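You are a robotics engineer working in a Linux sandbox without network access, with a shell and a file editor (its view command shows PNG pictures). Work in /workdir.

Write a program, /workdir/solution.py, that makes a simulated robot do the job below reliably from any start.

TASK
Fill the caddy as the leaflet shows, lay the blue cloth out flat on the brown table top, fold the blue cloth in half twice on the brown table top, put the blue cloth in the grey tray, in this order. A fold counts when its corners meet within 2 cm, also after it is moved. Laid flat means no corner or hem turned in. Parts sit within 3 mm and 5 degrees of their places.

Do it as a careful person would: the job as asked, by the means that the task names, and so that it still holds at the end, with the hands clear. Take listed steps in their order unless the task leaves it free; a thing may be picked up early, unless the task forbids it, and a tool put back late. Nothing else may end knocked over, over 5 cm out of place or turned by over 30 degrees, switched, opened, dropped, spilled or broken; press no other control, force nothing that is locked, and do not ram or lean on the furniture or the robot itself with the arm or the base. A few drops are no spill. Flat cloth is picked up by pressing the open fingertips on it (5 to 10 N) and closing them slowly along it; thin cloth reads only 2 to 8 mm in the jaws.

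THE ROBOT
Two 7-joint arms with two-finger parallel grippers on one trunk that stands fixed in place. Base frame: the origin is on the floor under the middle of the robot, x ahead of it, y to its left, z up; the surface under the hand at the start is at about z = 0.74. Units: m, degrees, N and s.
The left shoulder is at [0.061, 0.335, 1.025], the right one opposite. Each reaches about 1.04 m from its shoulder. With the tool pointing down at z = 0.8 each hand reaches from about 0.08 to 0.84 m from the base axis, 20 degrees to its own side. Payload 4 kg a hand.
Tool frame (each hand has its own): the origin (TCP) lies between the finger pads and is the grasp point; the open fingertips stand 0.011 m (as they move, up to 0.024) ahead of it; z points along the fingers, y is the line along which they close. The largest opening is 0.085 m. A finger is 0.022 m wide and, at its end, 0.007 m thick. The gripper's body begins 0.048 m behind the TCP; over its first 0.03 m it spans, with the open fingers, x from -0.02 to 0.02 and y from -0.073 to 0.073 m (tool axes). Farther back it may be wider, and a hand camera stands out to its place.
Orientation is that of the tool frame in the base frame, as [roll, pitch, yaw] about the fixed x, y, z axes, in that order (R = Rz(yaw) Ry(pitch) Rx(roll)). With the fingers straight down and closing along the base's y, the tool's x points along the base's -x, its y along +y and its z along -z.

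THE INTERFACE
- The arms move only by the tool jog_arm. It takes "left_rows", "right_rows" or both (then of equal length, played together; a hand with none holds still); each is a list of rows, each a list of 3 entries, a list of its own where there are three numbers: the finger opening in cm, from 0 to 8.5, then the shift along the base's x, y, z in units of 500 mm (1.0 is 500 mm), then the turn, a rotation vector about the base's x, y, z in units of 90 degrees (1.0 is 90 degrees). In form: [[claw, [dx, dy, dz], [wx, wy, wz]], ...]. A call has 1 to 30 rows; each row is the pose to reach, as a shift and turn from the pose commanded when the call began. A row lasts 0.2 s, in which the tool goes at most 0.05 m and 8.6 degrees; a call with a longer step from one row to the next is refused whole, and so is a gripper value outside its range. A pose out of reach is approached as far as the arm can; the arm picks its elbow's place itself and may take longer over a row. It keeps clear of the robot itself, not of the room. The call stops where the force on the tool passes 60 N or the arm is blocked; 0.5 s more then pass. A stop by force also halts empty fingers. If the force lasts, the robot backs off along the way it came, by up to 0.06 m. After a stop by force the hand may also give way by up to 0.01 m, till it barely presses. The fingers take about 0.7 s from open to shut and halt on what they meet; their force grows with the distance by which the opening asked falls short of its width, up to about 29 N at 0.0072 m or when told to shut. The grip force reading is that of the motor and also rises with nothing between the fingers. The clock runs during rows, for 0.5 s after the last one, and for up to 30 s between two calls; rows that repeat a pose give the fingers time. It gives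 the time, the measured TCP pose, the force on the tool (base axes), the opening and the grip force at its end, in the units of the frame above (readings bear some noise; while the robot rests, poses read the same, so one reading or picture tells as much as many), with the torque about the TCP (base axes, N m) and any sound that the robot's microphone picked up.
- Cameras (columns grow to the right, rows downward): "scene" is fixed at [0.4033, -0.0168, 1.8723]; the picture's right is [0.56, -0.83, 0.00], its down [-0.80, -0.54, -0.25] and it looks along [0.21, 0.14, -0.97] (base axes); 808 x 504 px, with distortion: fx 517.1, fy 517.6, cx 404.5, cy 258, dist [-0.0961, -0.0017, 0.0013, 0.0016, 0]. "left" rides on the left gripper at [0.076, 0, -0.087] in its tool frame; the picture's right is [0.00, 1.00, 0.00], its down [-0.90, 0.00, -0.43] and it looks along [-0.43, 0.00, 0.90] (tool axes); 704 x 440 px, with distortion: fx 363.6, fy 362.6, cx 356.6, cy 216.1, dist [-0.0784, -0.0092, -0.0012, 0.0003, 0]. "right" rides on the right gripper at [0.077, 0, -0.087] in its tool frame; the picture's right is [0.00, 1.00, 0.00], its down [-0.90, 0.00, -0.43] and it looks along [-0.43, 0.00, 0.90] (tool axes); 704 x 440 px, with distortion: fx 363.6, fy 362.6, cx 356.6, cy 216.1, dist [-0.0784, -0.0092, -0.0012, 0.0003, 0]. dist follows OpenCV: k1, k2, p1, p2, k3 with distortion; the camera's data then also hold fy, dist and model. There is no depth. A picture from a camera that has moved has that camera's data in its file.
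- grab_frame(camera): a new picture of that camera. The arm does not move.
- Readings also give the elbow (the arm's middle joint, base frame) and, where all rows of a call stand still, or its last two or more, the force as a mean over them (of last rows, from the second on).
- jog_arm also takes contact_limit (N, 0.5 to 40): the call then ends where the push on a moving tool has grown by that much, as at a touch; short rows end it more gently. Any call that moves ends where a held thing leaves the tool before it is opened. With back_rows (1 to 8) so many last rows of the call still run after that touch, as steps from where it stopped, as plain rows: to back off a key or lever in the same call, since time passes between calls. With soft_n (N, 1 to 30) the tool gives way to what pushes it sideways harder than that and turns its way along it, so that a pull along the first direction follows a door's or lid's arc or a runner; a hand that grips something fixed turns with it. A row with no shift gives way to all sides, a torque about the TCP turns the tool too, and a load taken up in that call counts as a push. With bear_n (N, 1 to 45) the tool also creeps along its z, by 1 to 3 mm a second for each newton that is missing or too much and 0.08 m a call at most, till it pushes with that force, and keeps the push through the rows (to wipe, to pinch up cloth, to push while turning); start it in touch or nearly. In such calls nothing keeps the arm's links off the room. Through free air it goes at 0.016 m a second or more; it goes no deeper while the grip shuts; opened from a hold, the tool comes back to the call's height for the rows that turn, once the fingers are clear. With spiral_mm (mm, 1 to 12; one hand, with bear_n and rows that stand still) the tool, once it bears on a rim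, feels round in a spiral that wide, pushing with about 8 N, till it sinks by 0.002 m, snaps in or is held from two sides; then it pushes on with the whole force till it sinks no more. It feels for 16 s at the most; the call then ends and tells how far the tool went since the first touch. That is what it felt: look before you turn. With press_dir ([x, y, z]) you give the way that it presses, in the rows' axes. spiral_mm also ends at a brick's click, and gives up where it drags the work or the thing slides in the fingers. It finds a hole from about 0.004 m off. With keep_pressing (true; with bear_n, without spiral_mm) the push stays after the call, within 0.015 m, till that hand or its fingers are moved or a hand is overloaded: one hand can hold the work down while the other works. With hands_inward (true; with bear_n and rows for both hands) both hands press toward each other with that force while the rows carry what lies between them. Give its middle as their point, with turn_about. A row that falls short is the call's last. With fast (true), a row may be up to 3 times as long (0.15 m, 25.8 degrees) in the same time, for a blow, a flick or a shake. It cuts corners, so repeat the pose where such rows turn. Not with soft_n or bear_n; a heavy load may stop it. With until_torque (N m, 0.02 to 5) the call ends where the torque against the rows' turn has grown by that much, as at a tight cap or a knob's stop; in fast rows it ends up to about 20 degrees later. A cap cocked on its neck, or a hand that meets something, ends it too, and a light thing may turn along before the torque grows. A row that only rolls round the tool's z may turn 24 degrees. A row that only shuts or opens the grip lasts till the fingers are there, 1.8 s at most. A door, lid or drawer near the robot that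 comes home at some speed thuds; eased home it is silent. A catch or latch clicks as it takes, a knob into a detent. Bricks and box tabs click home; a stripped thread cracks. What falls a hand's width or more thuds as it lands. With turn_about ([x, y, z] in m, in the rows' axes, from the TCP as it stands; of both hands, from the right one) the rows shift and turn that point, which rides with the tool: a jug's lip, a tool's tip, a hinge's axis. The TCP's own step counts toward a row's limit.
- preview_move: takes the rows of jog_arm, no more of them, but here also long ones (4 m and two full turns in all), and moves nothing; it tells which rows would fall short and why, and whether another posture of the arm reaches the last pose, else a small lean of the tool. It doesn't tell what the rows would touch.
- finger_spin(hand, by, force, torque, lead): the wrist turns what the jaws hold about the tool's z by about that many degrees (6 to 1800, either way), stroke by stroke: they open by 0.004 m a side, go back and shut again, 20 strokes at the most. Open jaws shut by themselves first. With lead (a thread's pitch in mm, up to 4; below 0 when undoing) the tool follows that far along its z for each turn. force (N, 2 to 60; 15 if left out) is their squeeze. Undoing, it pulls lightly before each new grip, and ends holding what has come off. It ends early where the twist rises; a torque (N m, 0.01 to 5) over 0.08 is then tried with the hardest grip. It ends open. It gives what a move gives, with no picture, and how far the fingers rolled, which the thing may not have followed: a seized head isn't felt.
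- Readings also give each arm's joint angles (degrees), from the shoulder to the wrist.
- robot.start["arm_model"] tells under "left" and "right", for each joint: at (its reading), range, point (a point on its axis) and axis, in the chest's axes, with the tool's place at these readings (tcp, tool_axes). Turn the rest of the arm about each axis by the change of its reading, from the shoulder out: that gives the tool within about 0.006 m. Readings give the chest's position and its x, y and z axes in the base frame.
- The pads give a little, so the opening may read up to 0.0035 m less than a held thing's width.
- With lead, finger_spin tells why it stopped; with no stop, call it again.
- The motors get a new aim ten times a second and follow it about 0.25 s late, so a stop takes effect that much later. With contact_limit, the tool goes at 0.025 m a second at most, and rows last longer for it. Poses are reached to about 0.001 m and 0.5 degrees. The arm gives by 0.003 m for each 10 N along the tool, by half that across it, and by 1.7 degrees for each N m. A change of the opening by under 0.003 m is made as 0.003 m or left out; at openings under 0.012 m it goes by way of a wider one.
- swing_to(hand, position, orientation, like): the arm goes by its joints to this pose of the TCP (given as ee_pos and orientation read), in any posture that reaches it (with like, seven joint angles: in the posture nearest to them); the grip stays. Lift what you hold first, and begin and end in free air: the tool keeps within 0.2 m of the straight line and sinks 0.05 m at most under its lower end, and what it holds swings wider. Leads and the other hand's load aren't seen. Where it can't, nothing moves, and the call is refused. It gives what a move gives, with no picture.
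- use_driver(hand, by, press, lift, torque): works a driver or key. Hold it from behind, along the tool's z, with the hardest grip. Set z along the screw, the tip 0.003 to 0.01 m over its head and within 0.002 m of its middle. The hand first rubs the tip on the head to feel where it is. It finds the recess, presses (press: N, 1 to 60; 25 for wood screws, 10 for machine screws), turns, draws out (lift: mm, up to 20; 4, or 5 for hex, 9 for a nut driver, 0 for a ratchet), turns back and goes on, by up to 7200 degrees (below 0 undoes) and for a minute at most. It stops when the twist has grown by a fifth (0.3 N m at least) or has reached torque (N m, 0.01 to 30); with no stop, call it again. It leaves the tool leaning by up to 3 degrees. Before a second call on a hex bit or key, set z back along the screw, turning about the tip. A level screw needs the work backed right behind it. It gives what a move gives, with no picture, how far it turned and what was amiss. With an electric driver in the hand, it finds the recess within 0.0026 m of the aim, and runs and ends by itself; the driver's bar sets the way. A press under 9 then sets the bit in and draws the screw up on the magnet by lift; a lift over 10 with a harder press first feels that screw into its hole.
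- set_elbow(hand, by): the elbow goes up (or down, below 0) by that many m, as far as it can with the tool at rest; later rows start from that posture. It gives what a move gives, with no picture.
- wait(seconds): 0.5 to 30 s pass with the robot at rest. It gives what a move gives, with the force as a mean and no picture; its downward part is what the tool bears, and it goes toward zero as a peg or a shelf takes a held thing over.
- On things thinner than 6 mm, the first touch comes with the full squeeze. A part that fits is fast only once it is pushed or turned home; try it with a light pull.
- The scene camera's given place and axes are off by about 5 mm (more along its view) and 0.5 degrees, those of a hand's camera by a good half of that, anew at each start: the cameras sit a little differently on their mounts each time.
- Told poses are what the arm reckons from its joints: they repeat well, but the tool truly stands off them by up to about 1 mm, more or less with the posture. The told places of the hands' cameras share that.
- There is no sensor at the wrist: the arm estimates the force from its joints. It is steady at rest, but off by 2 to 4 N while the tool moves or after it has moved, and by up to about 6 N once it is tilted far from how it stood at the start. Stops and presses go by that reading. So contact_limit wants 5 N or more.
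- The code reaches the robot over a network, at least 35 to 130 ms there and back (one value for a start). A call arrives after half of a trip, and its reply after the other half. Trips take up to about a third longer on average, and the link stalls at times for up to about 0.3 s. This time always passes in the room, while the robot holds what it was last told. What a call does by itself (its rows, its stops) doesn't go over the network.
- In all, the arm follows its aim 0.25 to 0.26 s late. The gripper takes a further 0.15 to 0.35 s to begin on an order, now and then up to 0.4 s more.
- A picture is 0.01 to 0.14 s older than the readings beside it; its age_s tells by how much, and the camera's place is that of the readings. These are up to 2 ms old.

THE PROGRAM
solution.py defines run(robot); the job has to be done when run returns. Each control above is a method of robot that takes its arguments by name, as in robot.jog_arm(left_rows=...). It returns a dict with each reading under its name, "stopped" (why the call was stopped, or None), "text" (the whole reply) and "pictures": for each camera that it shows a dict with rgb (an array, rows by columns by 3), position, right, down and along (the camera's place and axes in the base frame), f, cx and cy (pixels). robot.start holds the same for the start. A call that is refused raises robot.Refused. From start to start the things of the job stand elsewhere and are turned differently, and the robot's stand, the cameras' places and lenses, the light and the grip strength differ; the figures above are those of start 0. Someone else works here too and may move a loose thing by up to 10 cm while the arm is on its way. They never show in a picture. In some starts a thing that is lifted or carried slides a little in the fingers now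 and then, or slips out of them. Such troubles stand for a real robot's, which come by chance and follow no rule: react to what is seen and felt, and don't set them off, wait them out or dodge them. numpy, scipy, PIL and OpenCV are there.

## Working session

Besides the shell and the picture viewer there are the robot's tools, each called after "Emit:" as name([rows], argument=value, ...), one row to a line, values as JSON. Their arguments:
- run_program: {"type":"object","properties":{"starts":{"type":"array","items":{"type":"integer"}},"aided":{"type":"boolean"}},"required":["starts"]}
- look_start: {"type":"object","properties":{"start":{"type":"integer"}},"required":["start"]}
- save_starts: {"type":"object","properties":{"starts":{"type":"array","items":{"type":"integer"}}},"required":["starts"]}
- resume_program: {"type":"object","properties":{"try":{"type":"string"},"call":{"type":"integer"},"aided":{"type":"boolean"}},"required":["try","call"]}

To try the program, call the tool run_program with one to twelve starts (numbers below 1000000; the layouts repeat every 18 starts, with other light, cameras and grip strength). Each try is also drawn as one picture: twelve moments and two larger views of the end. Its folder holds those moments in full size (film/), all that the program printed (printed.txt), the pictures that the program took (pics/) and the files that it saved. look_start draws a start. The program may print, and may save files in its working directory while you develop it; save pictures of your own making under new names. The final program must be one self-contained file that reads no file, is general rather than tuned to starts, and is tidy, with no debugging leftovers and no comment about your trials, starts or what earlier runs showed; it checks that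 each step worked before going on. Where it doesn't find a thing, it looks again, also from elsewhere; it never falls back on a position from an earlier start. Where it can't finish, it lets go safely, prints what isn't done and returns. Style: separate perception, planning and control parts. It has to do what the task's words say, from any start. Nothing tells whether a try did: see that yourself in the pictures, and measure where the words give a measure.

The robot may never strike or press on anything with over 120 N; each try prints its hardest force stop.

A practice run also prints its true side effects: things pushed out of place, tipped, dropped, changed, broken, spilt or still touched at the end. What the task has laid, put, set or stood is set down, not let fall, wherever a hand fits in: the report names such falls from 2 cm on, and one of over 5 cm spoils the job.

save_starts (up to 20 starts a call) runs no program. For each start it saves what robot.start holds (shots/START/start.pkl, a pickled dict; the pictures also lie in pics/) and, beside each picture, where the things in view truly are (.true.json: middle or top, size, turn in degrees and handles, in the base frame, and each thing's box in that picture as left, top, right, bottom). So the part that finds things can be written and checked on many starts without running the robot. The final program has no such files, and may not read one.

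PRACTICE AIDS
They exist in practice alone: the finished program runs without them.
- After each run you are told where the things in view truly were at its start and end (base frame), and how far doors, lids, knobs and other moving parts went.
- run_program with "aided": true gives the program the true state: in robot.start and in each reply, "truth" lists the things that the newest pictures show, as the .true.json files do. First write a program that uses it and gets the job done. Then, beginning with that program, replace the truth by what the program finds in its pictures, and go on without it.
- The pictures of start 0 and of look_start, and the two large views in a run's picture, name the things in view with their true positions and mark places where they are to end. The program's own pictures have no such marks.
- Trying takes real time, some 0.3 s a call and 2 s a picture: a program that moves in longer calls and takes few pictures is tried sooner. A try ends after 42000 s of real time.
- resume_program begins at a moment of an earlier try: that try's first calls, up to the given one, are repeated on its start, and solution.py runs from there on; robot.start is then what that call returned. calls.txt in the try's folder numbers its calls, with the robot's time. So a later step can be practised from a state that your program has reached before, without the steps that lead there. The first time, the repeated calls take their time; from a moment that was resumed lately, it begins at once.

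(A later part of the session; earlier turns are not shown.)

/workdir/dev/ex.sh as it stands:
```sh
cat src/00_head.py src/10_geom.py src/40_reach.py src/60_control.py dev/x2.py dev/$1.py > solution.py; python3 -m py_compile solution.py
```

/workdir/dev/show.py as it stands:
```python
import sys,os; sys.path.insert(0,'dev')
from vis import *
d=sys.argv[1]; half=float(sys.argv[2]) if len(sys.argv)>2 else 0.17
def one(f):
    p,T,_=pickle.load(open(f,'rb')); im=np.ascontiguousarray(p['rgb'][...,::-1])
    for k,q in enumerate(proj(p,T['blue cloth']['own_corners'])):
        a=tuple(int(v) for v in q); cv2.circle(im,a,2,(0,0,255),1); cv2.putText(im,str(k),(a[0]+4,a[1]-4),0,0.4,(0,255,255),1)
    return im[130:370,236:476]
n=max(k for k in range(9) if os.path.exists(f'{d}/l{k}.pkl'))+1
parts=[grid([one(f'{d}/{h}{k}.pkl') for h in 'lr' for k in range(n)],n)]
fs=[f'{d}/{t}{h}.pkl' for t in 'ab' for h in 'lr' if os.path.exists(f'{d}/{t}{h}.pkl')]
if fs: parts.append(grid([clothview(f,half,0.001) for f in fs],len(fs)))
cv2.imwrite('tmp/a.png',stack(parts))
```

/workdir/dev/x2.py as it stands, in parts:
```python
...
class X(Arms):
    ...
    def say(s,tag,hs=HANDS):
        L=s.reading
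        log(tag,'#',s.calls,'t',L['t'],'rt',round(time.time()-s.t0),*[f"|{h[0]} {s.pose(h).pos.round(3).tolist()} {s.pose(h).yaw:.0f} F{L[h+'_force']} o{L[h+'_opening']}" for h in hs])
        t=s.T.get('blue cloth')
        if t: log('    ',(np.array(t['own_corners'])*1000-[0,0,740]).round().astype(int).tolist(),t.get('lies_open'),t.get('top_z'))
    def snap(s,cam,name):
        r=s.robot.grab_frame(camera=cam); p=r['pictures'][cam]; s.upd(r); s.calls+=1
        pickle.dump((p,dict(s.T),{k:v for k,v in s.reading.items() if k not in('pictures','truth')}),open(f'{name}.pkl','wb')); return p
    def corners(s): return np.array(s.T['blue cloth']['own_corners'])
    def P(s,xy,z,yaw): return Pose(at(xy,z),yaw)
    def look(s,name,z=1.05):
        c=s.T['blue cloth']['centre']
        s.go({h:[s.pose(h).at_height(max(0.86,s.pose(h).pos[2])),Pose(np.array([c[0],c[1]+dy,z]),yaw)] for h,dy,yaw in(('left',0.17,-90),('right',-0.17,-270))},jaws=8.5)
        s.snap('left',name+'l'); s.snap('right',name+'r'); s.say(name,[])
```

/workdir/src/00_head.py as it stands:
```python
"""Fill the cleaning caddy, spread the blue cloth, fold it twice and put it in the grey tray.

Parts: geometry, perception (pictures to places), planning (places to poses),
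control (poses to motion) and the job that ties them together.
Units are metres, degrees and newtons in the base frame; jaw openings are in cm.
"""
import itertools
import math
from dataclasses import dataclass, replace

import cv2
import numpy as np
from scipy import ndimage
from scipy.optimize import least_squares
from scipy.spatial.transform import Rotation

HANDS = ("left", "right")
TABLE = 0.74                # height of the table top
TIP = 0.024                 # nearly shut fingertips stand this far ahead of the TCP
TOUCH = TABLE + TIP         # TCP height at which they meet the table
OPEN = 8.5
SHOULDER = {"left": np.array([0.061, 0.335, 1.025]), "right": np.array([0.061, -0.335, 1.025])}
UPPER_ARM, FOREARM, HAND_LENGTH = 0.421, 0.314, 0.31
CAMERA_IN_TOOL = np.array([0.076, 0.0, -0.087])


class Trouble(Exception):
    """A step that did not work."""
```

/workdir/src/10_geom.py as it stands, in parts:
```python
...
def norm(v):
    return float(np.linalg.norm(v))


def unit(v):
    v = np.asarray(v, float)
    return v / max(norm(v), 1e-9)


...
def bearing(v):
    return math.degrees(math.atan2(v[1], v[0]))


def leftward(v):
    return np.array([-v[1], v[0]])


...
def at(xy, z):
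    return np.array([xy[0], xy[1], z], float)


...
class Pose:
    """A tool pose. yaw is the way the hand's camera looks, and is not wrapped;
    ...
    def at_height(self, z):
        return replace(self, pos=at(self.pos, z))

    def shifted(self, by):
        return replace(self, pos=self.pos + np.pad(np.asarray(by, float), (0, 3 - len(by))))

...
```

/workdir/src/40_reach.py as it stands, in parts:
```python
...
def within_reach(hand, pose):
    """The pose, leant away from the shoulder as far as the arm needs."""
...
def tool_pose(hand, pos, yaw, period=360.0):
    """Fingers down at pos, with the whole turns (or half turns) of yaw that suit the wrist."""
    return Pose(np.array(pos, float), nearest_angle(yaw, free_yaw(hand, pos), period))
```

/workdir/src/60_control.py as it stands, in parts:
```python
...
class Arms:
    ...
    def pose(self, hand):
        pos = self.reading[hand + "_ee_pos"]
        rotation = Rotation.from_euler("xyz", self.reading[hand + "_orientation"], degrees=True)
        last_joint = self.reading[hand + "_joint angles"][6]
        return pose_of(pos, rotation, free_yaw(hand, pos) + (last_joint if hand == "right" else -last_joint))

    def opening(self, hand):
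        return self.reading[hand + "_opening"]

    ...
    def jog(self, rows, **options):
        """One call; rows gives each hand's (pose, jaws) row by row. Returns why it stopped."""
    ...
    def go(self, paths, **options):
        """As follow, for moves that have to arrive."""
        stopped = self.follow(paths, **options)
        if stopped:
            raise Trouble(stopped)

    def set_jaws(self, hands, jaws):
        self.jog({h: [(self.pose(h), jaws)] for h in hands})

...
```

View /workdir/tmp/a.png

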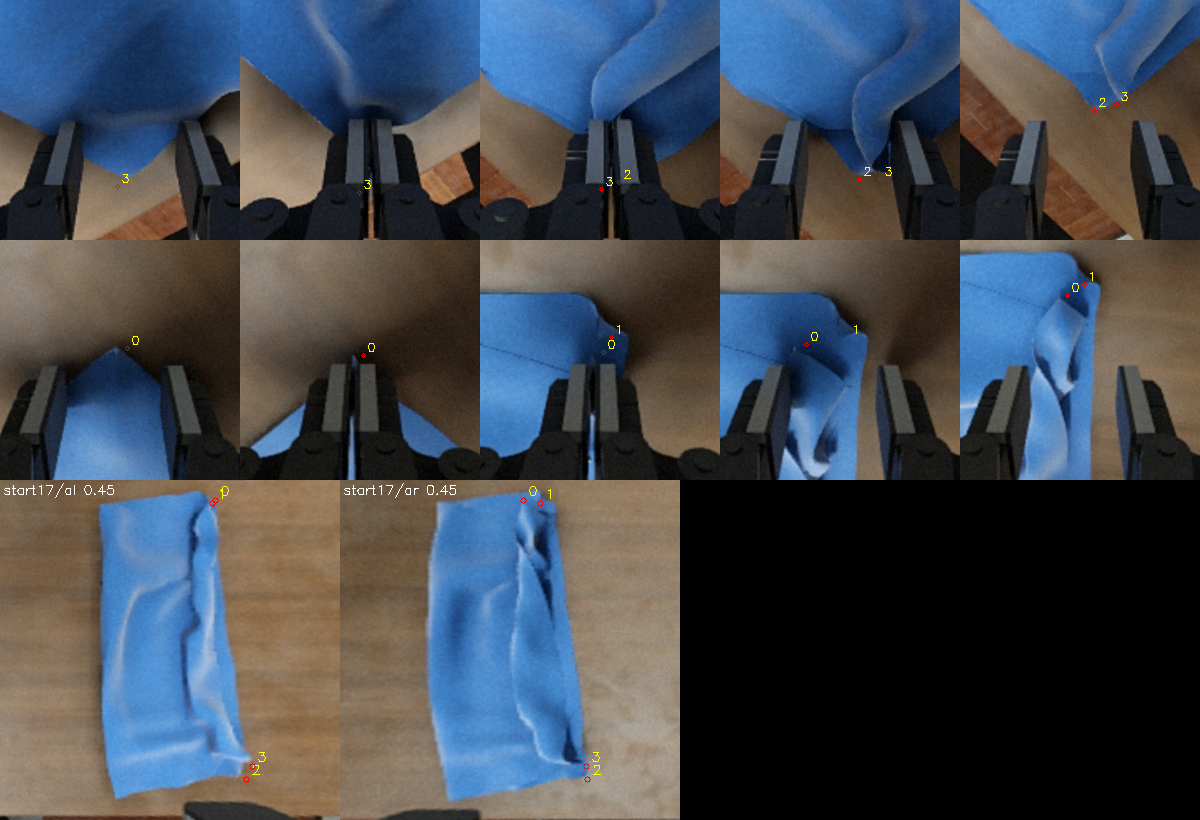

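View /workdir/start0/pics/000_scene.png

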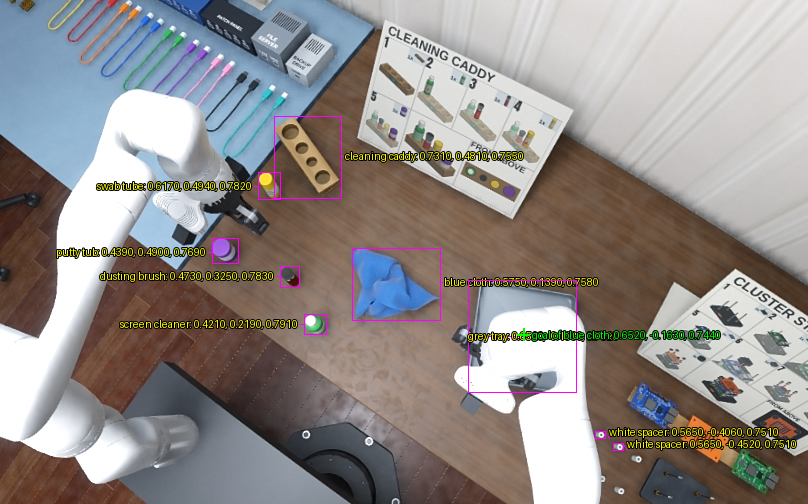

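```bash
cd /workdir
cat > dev/e11.py <<'E'
def pinch2(x,G,z=0.762,tag='p'):
    x.go({h:[x.pose(h).at_height(max(0.86,x.pose(h).pos[2])),g.at_height(0.88),g.at_height(0.8)] for h,g in G.items()},jaws=3.5,turn=20,fast=True,step=0.06)
    x.jog({h:[(g.at_height(q),3.5) for q in (0.78,z+0.006,z,z)] for h,g in G.items()}); x.say('press')
    x.jog({h:[(x.pose(h).shifted([0,0,dz]),g) for dz,g in zip([0.0006,0,0.0006,0,0.0006,0,0.0006,0,0.003,0.006,0.012],[3,2.5,2,1.5,0,0,0,0,0,0,0])] for h in G})
    x.say('pinch')
def run(robot):
    x=X(robot); P=x.P; x.snap('scene','s0'); C=x.corners()[:,:2]
    s=unit(C[0]+C[1]-C[3]-C[2]); e=leftward(s); k=0.013
    G={'left':tool_pose('left',at(C[0]-k*s-k*e,0.8),bearing(-s-e)),'right':tool_pose('right',at(C[1]-k*s+k*e,0.8),bearing(-s+e))}
    pinch2(x,G); x.snap('left','l0'); x.snap('right','r0')
    w=norm(G['left'].xy-G['right'].xy)/2-0.003; yc=-0.05
    def both(pts): return {h:[within_reach(h,Pose(np.array([a,yc+sg*w,z]),yaw)) for a,z in pts] for h,sg,yaw in(('left',1,-135),('right',-1,-225))}
    x.go(both([(0.50,0.88),(0.47,1.0),(0.50,1.06),(0.57,1.06)]),step=0.03,hold=2); x.say('hang'); x.snap('scene','s1')
    x.go(both([(0.50,1.01),(0.35,0.88)]),step=0.025); x.say('laid'); x.snap('scene','s2')
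    x.go(both([(0.42,0.86)]),step=0.025); x.say('back'); x.snap('left','l1'); x.snap('right','r1')
    def tgt():
        C=x.corners()[:,:2]; e=unit(C[3]-C[2]); s=-leftward(e)
        return {'left':tool_pose('left',at(C[3]-k*s-k*e,0.8),bearing(-s-e)),'right':tool_pose('right',at(C[2]-k*s+k*e,0.8),bearing(-s+e))},s
    G,s=tgt()
    x.go({h:[g.shifted(-0.02*s).at_height(0.80)] for h,g in G.items()},step=0.02); x.say('near'); x.snap('left','l2'); x.snap('right','r2')
    G,s=tgt()
    x.go({h:[g.at_height(0.78),g.at_height(0.769)] for h,g in G.items()},step=0.012); x.say('down'); x.snap('left','l3'); x.snap('right','r3')
    x.set_jaws(HANDS,3.5); x.say('open')
    x.go({h:[x.pose(h).shifted([0,0,0.06])] for h in HANDS},step=0.03); x.say('away'); x.snap('left','l4'); x.snap('right','r4')
    x.look('a')
E
sh dev/ex.sh e11
```

```text
(no output)
```

Emit:
resume_program(try="runs/008_start17", call=58, aided=true)

```text
start 17: the program ran to its end; ended at 136 s after 26 calls; force stops 0; side effects: none; picture: runs/012_start17/film.png
truly, at the start (base frame, m): cleaning caddy middle [0.591, 0.309, 0.755], turned 84.0 degrees; screen cleaner middle [0.315, 0.405, 0.791], turned -58.0 degrees; dusting brush middle [0.564, 0.484, 0.783], turned 49.0 degrees; swab tube middle [0.424, 0.272, 0.782], turned -29.0 degrees; putty tub middle [0.474, 0.339, 0.769], turned 178.0 degrees; blue cloth middle [0.524, 0.104, 0.758], its own corners [[0.426, 0.16, 0.75], [0.46, 0.113, 0.741], [0.545, 0.004, 0.741], [0.573, 0.146, 0.753]], 26% lying open; brown table top top [0.64, -0.18, 0.74], turned -90.0 degrees; cloth tray top [0.463, -0.182, 0.744], turned -86.0 degrees; grey tray middle [0.463, -0.182, 0.752], turned -86.0 degrees; teal patch lead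 middle [0.608, 0.653, 0.743]; white spacer middle [0.465, -0.36, 0.751], turned -90.0 degrees; caddy leaflet middle [0.834, 0.257, 0.873], turned -91.0 degrees; teal plug middle [0.718, 0.633, 0.746], turned -90.0 degrees; white spacer middle [0.39, -0.36, 0.751], turned -90.0 degrees; white spacer middle [0.465, -0.406, 0.751], turned -90.0 degrees; teal plug middle [0.718, 0.673, 0.746], turned -90.0 degrees
truly, at the end (base frame, m): cleaning caddy middle [0.595, 0.309, 0.755], turned 86.0 degrees; screen cleaner middle [0.315, 0.405, 0.791], turned -58.0 degrees; dusting brush middle [0.564, 0.484, 0.783], turned 49.0 degrees; swab tube middle [0.424, 0.272, 0.782], turned -29.0 degrees; putty tub middle [0.474, 0.339, 0.769], turned 178.0 degrees; blue cloth middle [0.461, 0.052, 0.75], its own corners [[0.531, 0.057, 0.758], [0.522, 0.003, 0.759], [0.417, -0.021, 0.741], [0.534, 0.06, 0.746]], 27% lying open; brown table top top [0.64, -0.18, 0.74], turned -90.0 degrees; cloth tray top [0.766, -0.171, 0.744], turned -90.0 degrees; white spacer middle [0.465, -0.36, 0.751], turned -90.0 degrees; white spacer middle [0.39, -0.36, 0.751], turned -90.0 degrees; caddy leaflet middle [0.834, 0.257, 0.873], turned -91.0 degrees; grey tray middle [0.766, -0.171, 0.752], turned -90.0 degrees
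```

```bash
cd /workdir; python3 dev/show.py runs/012_start17; cat runs/012_start17/log.txt
```

```text
press # 3 t 109.1 rt 16 |l [0.536, 0.089, 0.764] -128 F[-2.2, 1.1, 5.1] o0.0355 |r [0.54, -0.163, 0.764] -218 F[-1.3, -0.2, 4.6] o0.0352
     [[548, 103, 7], [553, -180, 11], [283, -202, 1], [262, 64, 8]] 0.95 0.751
pinch # 4 t 115.5 rt 68 |l [0.536, 0.089, 0.774] -129 F[0.8, -0.8, 2.4] o0.002 |r [0.539, -0.164, 0.774] -218 F[-0.6, -0.5, -1.0] o0.0
     [[545, 101, 28], [565, -167, 13], [289, -210, 1], [273, 72, 8]] 0.9 0.768
hang # 7 t 119.7 rt 103 |l [0.57, 0.073, 1.06] -135 F[-1.2, -1.0, 1.4] o0.002 |r [0.57, -0.173, 1.06] -225 F[0.2, -0.6, 0.2] o0.0
     [[580, 84, 314], [611, 70, 59], [416, -20, 2], [595, 59, 51]] 0.23 1.054
laid # 9 t 122.8 rt 132 |l [0.349, 0.074, 0.88] -135 F[0.8, -0.3, 1.2] o0.002 |r [0.35, -0.173, 0.88] -225 F[0.8, 0.6, 0.7] o0.0
     [[360, 84, 134], [523, 6, 23], [417, -21, 1], [530, 60, 15]] 0.32 0.874
back # 11 t 124.9 rt 150 |l [0.42, 0.072, 0.861] -135 F[0.0, 1.0, 0.4] o0.002 |r [0.42, -0.173, 0.86] -225 F[0.7, -0.1, 0.1] o0.0
     [[431, 83, 114], [523, 6, 22], [417, -21, 1], [530, 60, 15]] 0.29 0.854
near # 14 t 127.7 rt 180 |l [0.5, 0.079, 0.8] -189 F[1.2, -0.9, 1.3] o0.002 |r [0.408, 0.013, 0.799] -279 F[0.1, -1.2, 0.4] o0.0
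     [[515, 77, 55], [523, 6, 22], [417, -21, 1], [530, 61, 14]] 0.27 0.795
down # 17 t 129.3 rt 200 |l [0.512, 0.064, 0.769] -189 F[0.6, -0.8, 2.9] o0.002 |r [0.42, -0.003, 0.769] -279 F[1.6, 0.8, 1.4] o0.0
     [[526, 62, 24], [523, 7, 22], [418, -21, 1], [533, 55, 4]] 0.26 0.777
open # 20 t 130.9 rt 217 |l [0.512, 0.064, 0.769] -189 F[0.5, -0.7, 2.7] o0.0348 |r [0.42, -0.003, 0.769] -279 F[1.4, 0.7, 1.5] o0.0348
     [[532, 55, 18], [520, 2, 19], [418, -21, 1], [533, 55, 7]] 0.27 0.776
away # 21 t 132.1 rt 224 |l [0.511, 0.064, 0.829] -189 F[0.1, -0.5, -0.1] o0.0348 |r [0.42, -0.003, 0.83] -279 F[0.0, -0.2, -0.2] o0.0348
     [[531, 57, 18], [522, 3, 19], [417, -21, 1], [534, 60, 6]] 0.27 0.777
a # 26 t 135.7 rt 235
     [[531, 57, 18], [522, 3, 19], [417, -21, 1], [534, 60, 6]] 0.27 0.777
```

View /workdir/tmp/a.png

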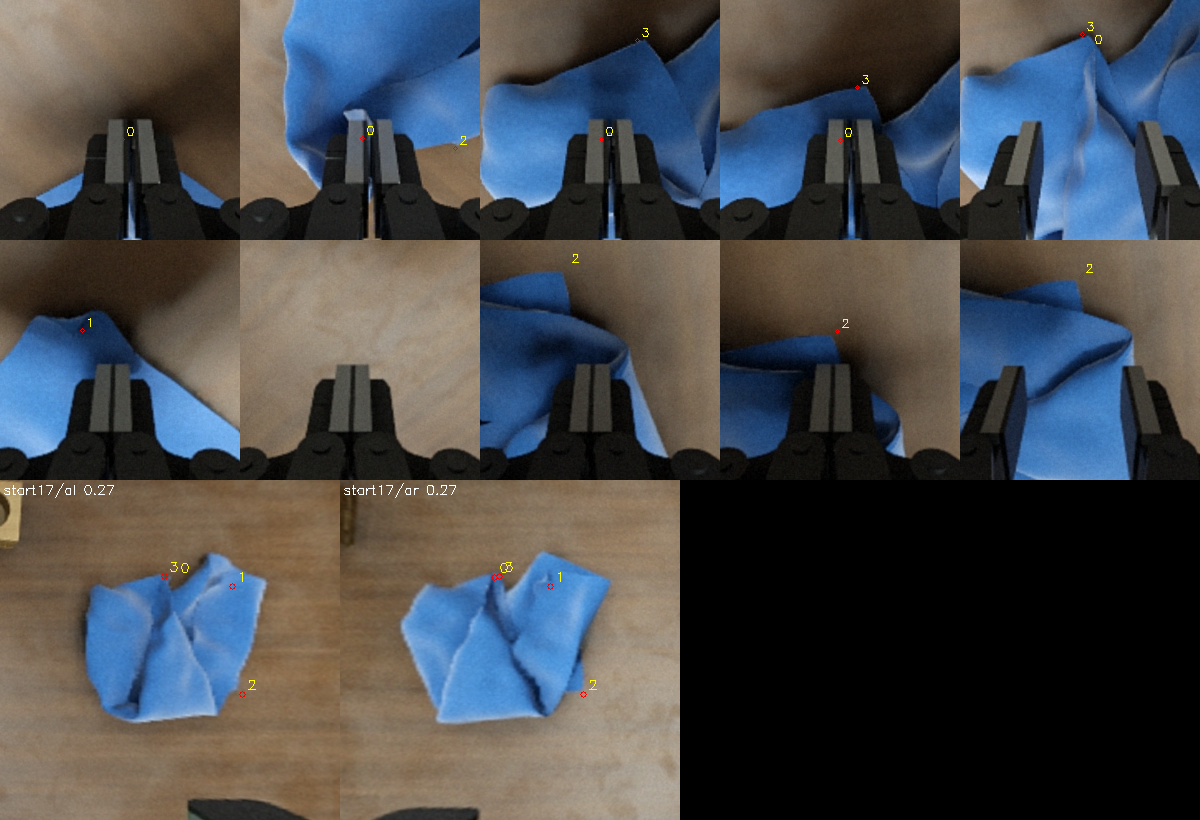

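```bash
cd /workdir; cat >> dev/x2.py <<'E'
    def pinch2(s,getG,push=8,wide=3.5,steps=(2.7,2.0,1.3,0),least=0.001):
        todo=None
        for n in range(3):
            G=getG(n); G={h:g for h,g in G.items() if todo is None or h in todo}
            if n==0: s.go({h:[s.pose(h).at_height(max(0.86,s.pose(h).pos[2])),g.at_height(0.88),g.at_height(0.8)] for h,g in G.items()},jaws=wide,turn=20,fast=True,step=0.06)
            else: s.set_jaws(todo,wide); s.go({h:[s.pose(h).at_height(0.8),g.at_height(0.8)] for h,g in G.items()})
            s.jog({h:[(g.at_height(q),wide) for q in (0.778,0.767)] for h,g in G.items()}); s.say('down',G)
            s.jog({h:[(s.pose(h).shifted([0.00015*(k%2)]),g) for k,g in enumerate([wide]*3+list(steps))] for h in G},bear_n=push); s.say('shut',G)
            s.go({h:[s.pose(h).at_height(0.778)] for h in G}); s.say('pinch',G)
            todo=[h for h in G if s.opening(h)<least]
            if not todo: return
        raise Trouble('no grip')
E
python3 - <<'E'
s=open('/workdir/dev/e11.py').read()
s=s[s.index('def run'):]
s=s.replace("k=0.013","k=0.016")
s=s.replace("""    G={'left':tool_pose('left',at(C[0]-k*s-k*e,0.8),bearing(-s-e)),'right':tool_pose('right',at(C[1]-k*s+k*e,0.8),bearing(-s+e))}
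    pinch2(x,G); x.snap""","""    def getG(n):
        C=x.corners()[:,:2]; q=k+0.004*n
        return {'left':tool_pose('left',at(C[0]-q*s-q*e,0.8),bearing(-s-e)),'right':tool_pose('right',at(C[1]-q*s+q*e,0.8),bearing(-s+e))}
    x.pinch2(getG); G={h:x.pose(h) for h in HANDS}; x.snap""")
open('/workdir/dev/e11.py','w').write(s)
E
sh dev/ex.sh e11
```

```text
(no output)
```

Emit:
resume_program(try="runs/008_start17", call=58, aided=true)

```text
start 17: the program ran to its end; ended at 155 s after 32 calls; force stops 0; side effects: none; picture: runs/013_start17/film.png
truly, at the start (base frame, m): cleaning caddy middle [0.591, 0.309, 0.755], turned 84.0 degrees; screen cleaner middle [0.315, 0.405, 0.791], turned -58.0 degrees; dusting brush middle [0.564, 0.484, 0.783], turned 49.0 degrees; swab tube middle [0.424, 0.272, 0.782], turned -29.0 degrees; putty tub middle [0.474, 0.339, 0.769], turned 178.0 degrees; blue cloth middle [0.524, 0.104, 0.758], its own corners [[0.426, 0.16, 0.75], [0.46, 0.113, 0.741], [0.545, 0.004, 0.741], [0.573, 0.146, 0.753]], 26% lying open; brown table top top [0.64, -0.18, 0.74], turned -90.0 degrees; cloth tray top [0.463, -0.182, 0.744], turned -86.0 degrees; grey tray middle [0.463, -0.182, 0.752], turned -86.0 degrees; teal patch lead middle [0.608, 0.653, 0.743]; white spacer middle [0.465, -0.36, 0.751], turned -90.0 degrees; caddy leaflet middle [0.834, 0.257, 0.873], turned -91.0 degrees; teal plug middle [0.718, 0.633, 0.746], turned -90.0 degrees; white spacer middle [0.39, -0.36, 0.751], turned -90.0 degrees; white spacer middle [0.465, -0.406, 0.751], turned -90.0 degrees; teal plug middle [0.718, 0.673, 0.746], turned -90.0 degrees
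truly, at the end (base frame, m): cleaning caddy middle [0.595, 0.309, 0.755], turned 86.0 degrees; screen cleaner middle [0.315, 0.405, 0.791], turned -58.0 degrees; dusting brush middle [0.564, 0.484, 0.783], turned 49.0 degrees; swab tube middle [0.424, 0.272, 0.782], turned -29.0 degrees; putty tub middle [0.474, 0.339, 0.769], turned 178.0 degrees; blue cloth middle [0.425, -0.085, 0.746], its own corners [[0.462, 0.056, 0.768], [0.5, -0.203, 0.756], [0.517, -0.212, 0.746], [0.46, 0.067, 0.742]], 47% lying open; brown table top top [0.64, -0.18, 0.74], turned -90.0 degrees; cloth tray top [0.766, -0.171, 0.744], turned -90.0 degrees; white spacer middle [0.39, -0.36, 0.751], turned -90.0 degrees; white spacer middle [0.465, -0.36, 0.751], turned -90.0 degrees; white spacer middle [0.39, -0.406, 0.751], turned -90.0 degrees; white spacer middle [0.465, -0.406, 0.751], turned -90.0 degrees; white spacer middle [0.39, -0.452, 0.751], turned -90.0 degrees; white spacer middle [0.465, -0.452, 0.751], turned -90.0 degrees; white spacer middle [0.39, -0.498, 0.751], turned -90.0 degrees; white spacer middle [0.465, -0.498, 0.751], turned -90.0 degrees
```

```bash
cd /workdir; python3 dev/show.py runs/013_start17; cat runs/013_start17/log.txt
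```

```text
down # 3 t 109.5 rt 13 |l [0.533, 0.085, 0.767] -128 F[-1.0, -1.1, 0.6] o0.0352 |r [0.535, -0.161, 0.767] -218 F[1.5, 0.1, 1.5] o0.0348
     [[547, 103, 8], [552, -177, 14], [283, -202, 1], [262, 64, 8]] 0.94 0.754
shut # 4 t 121.9 rt 112 |l [0.534, 0.085, 0.765] -129 F[-4.4, 0.2, 9.5] o0.0025 |r [0.536, -0.161, 0.765] -218 F[-0.3, 0.7, 7.7] o0.0008
     [[547, 100, 21], [556, -165, 14], [288, -210, 1], [274, 71, 8]] 0.88 0.761
pinch # 5 t 122.7 rt 120 |l [0.533, 0.085, 0.774] -129 F[0.9, -1.4, 1.7] o0.0025 |r [0.535, -0.161, 0.774] -218 F[0.9, 0.8, -0.1] o0.0005
     [[546, 101, 29], [562, -164, 12], [289, -210, 1], [274, 71, 8]] 0.89 0.769
down # 8 t 126.1 rt 146 |r [0.541, -0.146, 0.767] -218 F[0.1, -1.7, 0.7] o0.0355
     [[546, 101, 29], [562, -164, 12], [289, -210, 1], [274, 71, 8]] 0.89 0.769
shut # 9 t 133.9 rt 227 |r [0.542, -0.146, 0.765] -218 F[0.3, 0.6, 7.0] o0.0025
     [[546, 101, 30], [563, -157, 17], [305, -216, 1], [275, 66, 8]] 0.84 0.77
pinch # 10 t 135.5 rt 244 |r [0.54, -0.146, 0.772] -218 F[-0.2, 1.8, -0.2] o0.002
     [[546, 101, 29], [553, -157, 21], [305, -216, 1], [275, 66, 8]] 0.84 0.773
hang # 13 t 139.7 rt 289 |l [0.57, 0.064, 1.06] -135 F[-1.9, -1.0, 1.4] o0.0025 |r [0.57, -0.163, 1.06] -225 F[0.5, 0.4, 0.2] o0.002
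     [[585, 78, 316], [590, -175, 282], [512, -184, 66], [525, 60, 54]] 0.15 1.056
laid # 15 t 142.9 rt 324 |l [0.35, 0.063, 0.88] -135 F[-2.2, -0.8, 1.5] o0.0025 |r [0.35, -0.162, 0.88] -225 F[0.1, 0.3, 0.0] o0.002
     [[364, 78, 136], [370, -175, 103], [488, -198, 1], [462, 60, 1]] 0.46 0.876
back # 17 t 145.0 rt 347 |l [0.42, 0.062, 0.86] -135 F[0.9, -0.1, -0.9] o0.0025 |r [0.42, -0.162, 0.861] -225 F[-0.1, -0.8, -0.3] o0.002
     [[435, 77, 116], [442, -171, 83], [488, -199, 1], [462, 60, 1]] 0.38 0.856
near # 20 t 146.6 rt 364 |l [0.428, 0.04, 0.8] -129 F[-0.6, 0.6, 1.4] o0.0025 |r [0.45, -0.187, 0.8] -220 F[-0.6, 1.3, 1.0] o0.002
     [[441, 56, 55], [470, -198, 24], [496, -205, 1], [461, 61, 1]] 0.41 0.796
down # 23 t 148.2 rt 382 |l [0.447, 0.044, 0.77] -127 F[-1.0, -0.3, -0.8] o0.0027 |r [0.478, -0.19, 0.77] -217 F[-0.8, 1.8, 0.2] o0.0025
     [[459, 60, 26], [490, -200, 21], [517, -213, 6], [461, 67, 3]] 0.46 0.773
open # 26 t 150.0 rt 402 |l [0.447, 0.044, 0.77] -127 F[-0.9, 2.2, 0.1] o0.0355 |r [0.478, -0.191, 0.769] -217 F[0.0, -0.3, -0.1] o0.0352
     [[462, 56, 28], [498, -202, 17], [517, -213, 6], [460, 67, 2]] 0.47 0.771
away # 27 t 151.3 rt 410 |l [0.447, 0.044, 0.829] -127 F[1.9, -1.8, 1.2] o0.0355 |r [0.478, -0.191, 0.829] -217 F[-0.4, 0.0, 0.7] o0.0352
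     [[462, 56, 28], [500, -203, 16], [517, -212, 6], [460, 67, 2]] 0.47 0.771
a # 32 t 154.5 rt 422
     [[462, 56, 28], [500, -203, 16], [517, -212, 6], [460, 67, 2]] 0.47 0.771
```

View /workdir/tmp/a.png

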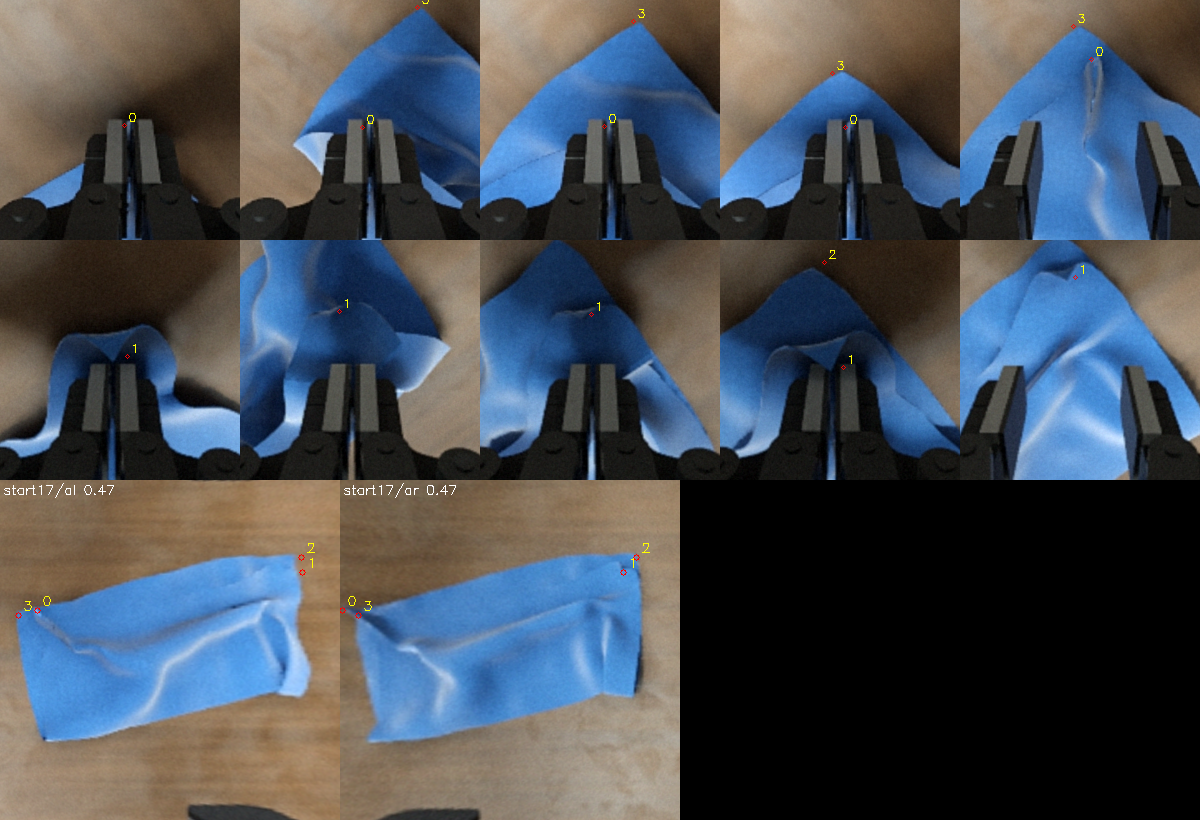

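```bash
cd /workdir; sed -n '78,86p' runs/013_start17/calls.txt | cut -c1-150
cat > dev/e12.py <<'E'
def run(robot):
    x=X(robot); P=x.P; x.snap('scene','s0'); x.say('start')
    x.jog({h:[(x.pose(h).shifted([0.00015*(k%2)]),g) for k,g in enumerate([0,0,2,4])] for h in HANDS},bear_n=6); x.say('spread'); x.snap('left','l0'); x.snap('right','r0')
    x.go({h:[x.pose(h).shifted([0,0,0.05])] for h in HANDS},step=0.03); x.say('away'); x.snap('left','l1'); x.snap('right','r1')
    x.look('a')
    # two-layer pinch at the left short edge
    C=x.corners()[:,:2]; e=unit(C[3]-C[2]); s=-leftward(e); k=0.016; c=(C[0]+C[3])/2
    def getG(n):
        q=k+0.004*n
        return {'left':tool_pose('left',at(c-q*s-q*e,0.8),bearing(-s-e))}
    x.go(dict(right=[P([0.45,-0.3],1.0,-200)]))
    x.pinch2(getG,steps=(2.0,0)); x.snap('left','l2')
    x.go(dict(left=[x.pose('left').at_height(0.81)])); x.say('up'); x.snap('left','l3')
    x.go(dict(left=[x.pose('left').at_height(0.77)])); x.say('dn')
    x.jog({h:[(x.pose(h).shifted([0.00015*(k%2)]),g) for k,g in enumerate([0,0,4])] for h in ['left']},bear_n=6); x.say('spread')
    x.go({h:[x.pose(h).shifted([0,0,0.05])] for h in ['left']},step=0.03); x.say('away'); x.snap('left','l4')
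    x.look('b')
E
sh dev/ex.sh e12; sed -i "s/parts=\[grid(\[one(f'{d}\/{h}{k}.pkl') for h in 'lr' for k in range(n)\],n)\]/parts=[grid([one(f'{d}\/{h}{k}.pkl') if os.path.exists(f'{d}\/{h}{k}.pkl') else np.zeros((240,240,3),np.uint8) for h in 'lr' for k in range(n)],n)]/" dev/show.py
```

```text
78 146.6 s jog_arm
79 146.7 s grab_frame
80 146.8 s grab_frame
81 148.2 s jog_arm
82 148.5 s grab_frame
83 148.6 s grab_frame
84 150.0 s jog_arm
85 151.3 s jog_arm
86 151.4 s grab_frame
```

Emit:
resume_program(try="runs/013_start17", call=81, aided=true)

```text
start 17: the program ran to its end; ended at 176 s after 25 calls; force stops 0; side effects: none; picture: runs/014_start17/film.png
truly, at the start (base frame, m): cleaning caddy middle [0.591, 0.309, 0.755], turned 84.0 degrees; screen cleaner middle [0.315, 0.405, 0.791], turned -58.0 degrees; dusting brush middle [0.564, 0.484, 0.783], turned 49.0 degrees; swab tube middle [0.424, 0.272, 0.782], turned -29.0 degrees; putty tub middle [0.474, 0.339, 0.769], turned 178.0 degrees; blue cloth middle [0.524, 0.104, 0.758], its own corners [[0.426, 0.16, 0.75], [0.46, 0.113, 0.741], [0.545, 0.004, 0.741], [0.573, 0.146, 0.753]], 26% lying open; brown table top top [0.64, -0.18, 0.74], turned -90.0 degrees; cloth tray top [0.463, -0.182, 0.744], turned -86.0 degrees; grey tray middle [0.463, -0.182, 0.752], turned -86.0 degrees; teal patch lead middle [0.608, 0.653, 0.743]; white spacer middle [0.465, -0.36, 0.751], turned -90.0 degrees; caddy leaflet middle [0.834, 0.257, 0.873], turned -91.0 degrees; teal plug middle [0.718, 0.633, 0.746], turned -90.0 degrees; white spacer middle [0.39, -0.36, 0.751], turned -90.0 degrees; white spacer middle [0.465, -0.406, 0.751], turned -90.0 degrees; teal plug middle [0.718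, 0.673, 0.746], turned -90.0 degrees
truly, at the end (base frame, m): cleaning caddy middle [0.595, 0.309, 0.755], turned 86.0 degrees; screen cleaner middle [0.315, 0.405, 0.791], turned -58.0 degrees; dusting brush middle [0.564, 0.484, 0.783], turned 49.0 degrees; swab tube middle [0.424, 0.272, 0.782], turned -29.0 degrees; putty tub middle [0.474, 0.339, 0.769], turned 178.0 degrees; blue cloth middle [0.425, -0.081, 0.745], its own corners [[0.462, 0.066, 0.755], [0.497, -0.2, 0.754], [0.518, -0.208, 0.745], [0.464, 0.073, 0.743]], 47% lying open; brown table top top [0.64, -0.18, 0.74], turned -90.0 degrees; cloth tray top [0.766, -0.171, 0.744], turned -90.0 degrees; white spacer middle [0.39, -0.36, 0.751], turned -90.0 degrees; white spacer middle [0.465, -0.36, 0.751], turned -90.0 degrees; white spacer middle [0.39, -0.406, 0.751], turned -90.0 degrees; white spacer middle [0.465, -0.406, 0.751], turned -90.0 degrees; white spacer middle [0.39, -0.452, 0.751], turned -90.0 degrees; white spacer middle [0.465, -0.452, 0.751], turned -90.0 degrees; white spacer middle [0.39, -0.498, 0.751], turned -90.0 degrees; white spacer middle [0.465, -0.498, 0.751], turned -90.0 degrees
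```

```bash
cd /workdir; python3 dev/show.py runs/014_start17 0.15; cat runs/014_start17/log.txt
```

```text
start # 1 t 148.2 rt 4 |l [0.447, 0.043, 0.77] -127 F[-1.0, -0.3, -0.8] o0.0027 |r [0.478, -0.191, 0.77] -217 F[-0.8, 1.8, 0.2] o0.0025
     [[460, 59, 26], [490, -200, 21], [517, -213, 6], [461, 67, 3]] 0.46 0.773
spread # 2 t 150.5 rt 25 |l [0.446, 0.044, 0.765] -128 F[1.6, -1.0, 2.9] o0.0405 |r [0.478, -0.191, 0.764] -217 F[-0.8, -0.9, 2.2] o0.04
     [[463, 62, 3], [495, -207, 13], [515, -214, 6], [460, 68, 3]] 0.48 0.768
away # 5 t 151.9 rt 36 |l [0.447, 0.044, 0.814] -128 F[-2.5, -1.4, 0.1] o0.0405 |r [0.478, -0.191, 0.813] -217 F[-0.7, 0.4, 0.7] o0.04
     [[462, 63, 11], [495, -206, 14], [515, -214, 5], [460, 68, 2]] 0.48 0.768
a # 10 t 155.3 rt 48
     [[462, 63, 11], [495, -206, 14], [515, -214, 5], [460, 68, 2]] 0.48 0.768
down # 13 t 162.4 rt 68 |l [0.448, 0.047, 0.767] -124 F[-0.9, -1.0, 0.5] o0.0352
     [[463, 63, 10], [495, -206, 14], [515, -214, 5], [460, 68, 3]] 0.48 0.767
shut # 14 t 165.6 rt 95 |l [0.45, 0.046, 0.766] -124 F[-2.0, 0.0, 8.7] o0.002
     [[461, 64, 5], [497, -200, 14], [518, -207, 6], [465, 68, 4]] 0.46 0.772
pinch # 15 t 166.4 rt 103 |l [0.448, 0.047, 0.774] -124 F[-2.5, -0.2, 0.1] o0.002
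     [[460, 65, 13], [497, -200, 14], [518, -208, 5], [461, 72, 2]] 0.47 0.769
up # 17 t 168.1 rt 124 |l [0.448, 0.046, 0.809] -124 F[-0.2, 1.2, 0.2] o0.002 |r [0.45, -0.3, 1.0] -200 F[0.0, 0.8, 0.2] o0.0853
     [[460, 65, 49], [497, -200, 14], [518, -207, 5], [462, 71, 2]] 0.46 0.797
dn # 19 t 169.8 rt 140 |l [0.448, 0.046, 0.771] -124 F[-1.9, -0.1, 1.6] o0.002 |r [0.45, -0.3, 1.0] -200 F[0.0, 0.8, 0.5] o0.0853
     [[460, 65, 11], [497, -200, 14], [518, -208, 5], [463, 73, 3]] 0.47 0.766
spread # 20 t 171.3 rt 152 |l [0.448, 0.046, 0.768] -124 F[-0.7, -0.4, 0.5] o0.04 |r [0.45, -0.3, 1.0] -200 F[0.0, 0.7, 0.6] o0.0853
     [[462, 66, 15], [497, -200, 14], [518, -208, 5], [464, 73, 3]] 0.47 0.766
away # 21 t 173.1 rt 156 |l [0.448, 0.046, 0.818] -124 F[-2.9, 1.6, -0.7] o0.04 |r [0.45, -0.3, 1.0] -200 F[-0.1, 0.7, 0.6] o0.0853
     [[462, 66, 15], [497, -200, 14], [518, -208, 5], [464, 73, 3]] 0.47 0.766
b # 25 t 176.0 rt 166
     [[462, 66, 15], [497, -200, 14], [518, -208, 5], [464, 73, 3]] 0.47 0.766
```

View /workdir/tmp/a.png

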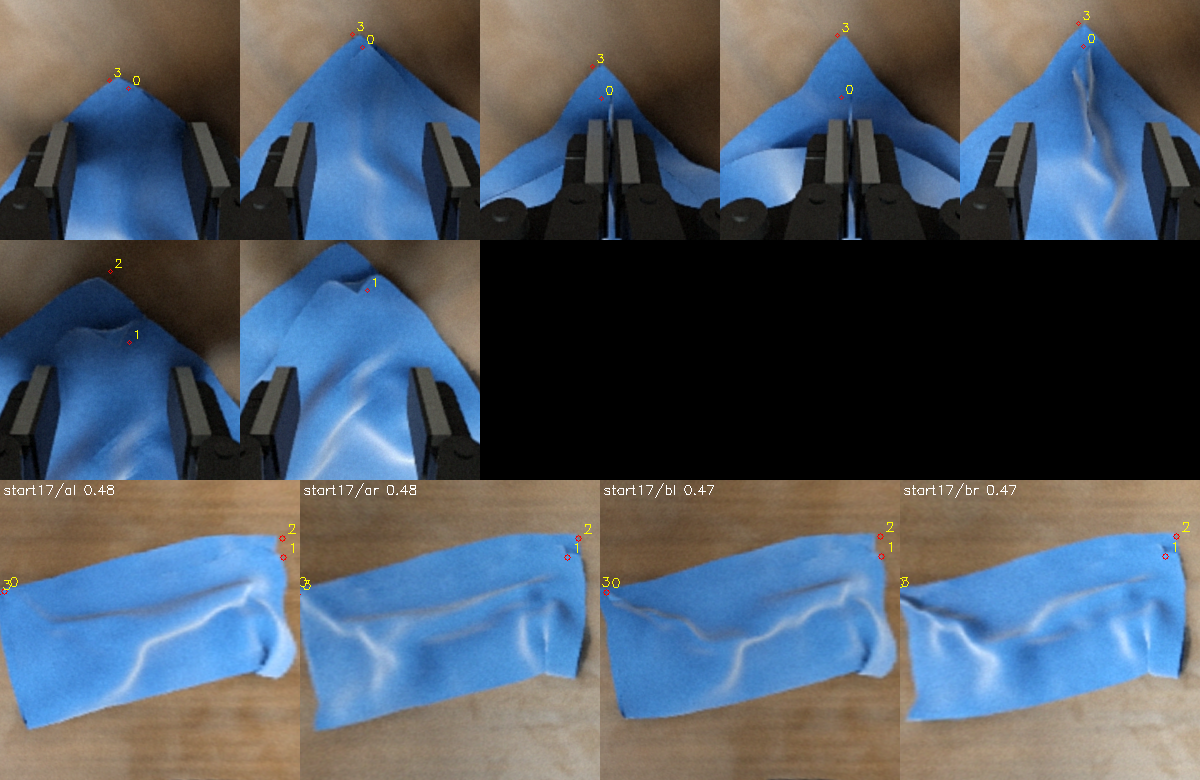

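```bash
cd /workdir
cat > dev/e13.py <<'E'
def trial(x,i,h,c,b,wide,inset,push,steps):
    g=tool_pose(h,at(c+inset*b,0.8),bearing(b)); ext={3.5:0,5:0.002,6.5:0.005,8.5:0.011}[wide]
    x.go({h:[g.at_height(0.82)]},jaws=wide,turn=20,fast=True,step=0.08)
    x.jog({h:[(g.at_height(q-ext),wide) for q in (0.79,0.775,0.767)]})
    x.jog({h:[(x.pose(h).shifted([0.00015*(k%2)]),q) for k,q in enumerate([wide]*2+list(steps))]},bear_n=push); x.say(f'shut {wide} {inset} {push}',[h])
    x.go({h:[x.pose(h).at_height(0.80)]}); x.say('up',[h]); x.snap(h,f'l{i}')
    x.go({h:[x.pose(h).at_height(0.766)]})
    x.jog({h:[(x.pose(h).shifted([0.00015*(k%2)]),q) for k,q in enumerate([0,0,0,wide/2,wide])]},bear_n=7)
    x.go({h:[x.pose(h).at_height(0.82)]}); x.say('away',[h]); x.snap(h,f'r{i}')
def run(robot):
    x=X(robot); P=x.P; x.snap('scene','s0'); x.say('start')
    x.go(dict(right=[P([0.45,-0.3],1.0,-200)]),fast=True,step=0.1,turn=20)
    for i,(wide,inset,push,steps) in enumerate([(5,0.028,10,(3,0)),(6.5,0.036,10,(4,2,0)),(5,0.018,10,(3,0)),(3.5,0.024,18,(2,0)),(6.5,0.028,10,(4,2,0))]):
        C=x.corners()[:,:2]; e=unit(C[3]-C[2]); s=-leftward(e)
        trial(x,i,'left',C[3],unit(-s-e),wide,inset,push,steps)
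E
sh dev/ex.sh e13
```

```text
(no output)
```

Emit:
resume_program(try="runs/014_start17", call=91, aided=true)

```text
start 17: the program ran to its end; ended at 235 s after 47 calls; force stops 0; side effects: none; picture: runs/015_start17/film.png
truly, at the start (base frame, m): cleaning caddy middle [0.591, 0.309, 0.755], turned 84.0 degrees; screen cleaner middle [0.315, 0.405, 0.791], turned -58.0 degrees; dusting brush middle [0.564, 0.484, 0.783], turned 49.0 degrees; swab tube middle [0.424, 0.272, 0.782], turned -29.0 degrees; putty tub middle [0.474, 0.339, 0.769], turned 178.0 degrees; blue cloth middle [0.524, 0.104, 0.758], its own corners [[0.426, 0.16, 0.75], [0.46, 0.113, 0.741], [0.545, 0.004, 0.741], [0.573, 0.146, 0.753]], 26% lying open; brown table top top [0.64, -0.18, 0.74], turned -90.0 degrees; cloth tray top [0.463, -0.182, 0.744], turned -86.0 degrees; grey tray middle [0.463, -0.182, 0.752], turned -86.0 degrees; teal patch lead middle [0.608, 0.653, 0.743]; white spacer middle [0.465, -0.36, 0.751], turned -90.0 degrees; caddy leaflet middle [0.834, 0.257, 0.873], turned -91.0 degrees; teal plug middle [0.718, 0.633, 0.746], turned -90.0 degrees; white spacer middle [0.39, -0.36, 0.751], turned -90.0 degrees; white spacer middle [0.465, -0.406, 0.751], turned -90.0 degrees; teal plug middle [0.718, 0.673, 0.746], turned -90.0 degrees
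truly, at the end (base frame, m): cleaning caddy middle [0.595, 0.309, 0.755], turned 86.0 degrees; screen cleaner middle [0.315, 0.405, 0.791], turned -58.0 degrees; dusting brush middle [0.564, 0.484, 0.783], turned 49.0 degrees; swab tube middle [0.424, 0.272, 0.782], turned -29.0 degrees; putty tub middle [0.474, 0.339, 0.769], turned 178.0 degrees; blue cloth middle [0.418, -0.047, 0.748], its own corners [[0.449, 0.087, 0.757], [0.508, -0.143, 0.754], [0.53, -0.142, 0.745], [0.444, 0.073, 0.741]], 41% lying open; brown table top top [0.64, -0.18, 0.74], turned -90.0 degrees; cloth tray top [0.766, -0.171, 0.744], turned -90.0 degrees; white spacer middle [0.465, -0.36, 0.751], turned -90.0 degrees; white spacer middle [0.39, -0.36, 0.751], turned -90.0 degrees; white spacer middle [0.465, -0.406, 0.751], turned -90.0 degrees; white spacer middle [0.39, -0.406, 0.751], turned -90.0 degrees; white spacer middle [0.465, -0.452, 0.751], turned -90.0 degrees; white spacer middle [0.39, -0.452, 0.751], turned -90.0 degrees; white spacer middle [0.465, -0.498, 0.751], turned -90.0 degrees; white spacer middle [0.39, -0.498, 0.751], turned -90.0 degrees
```

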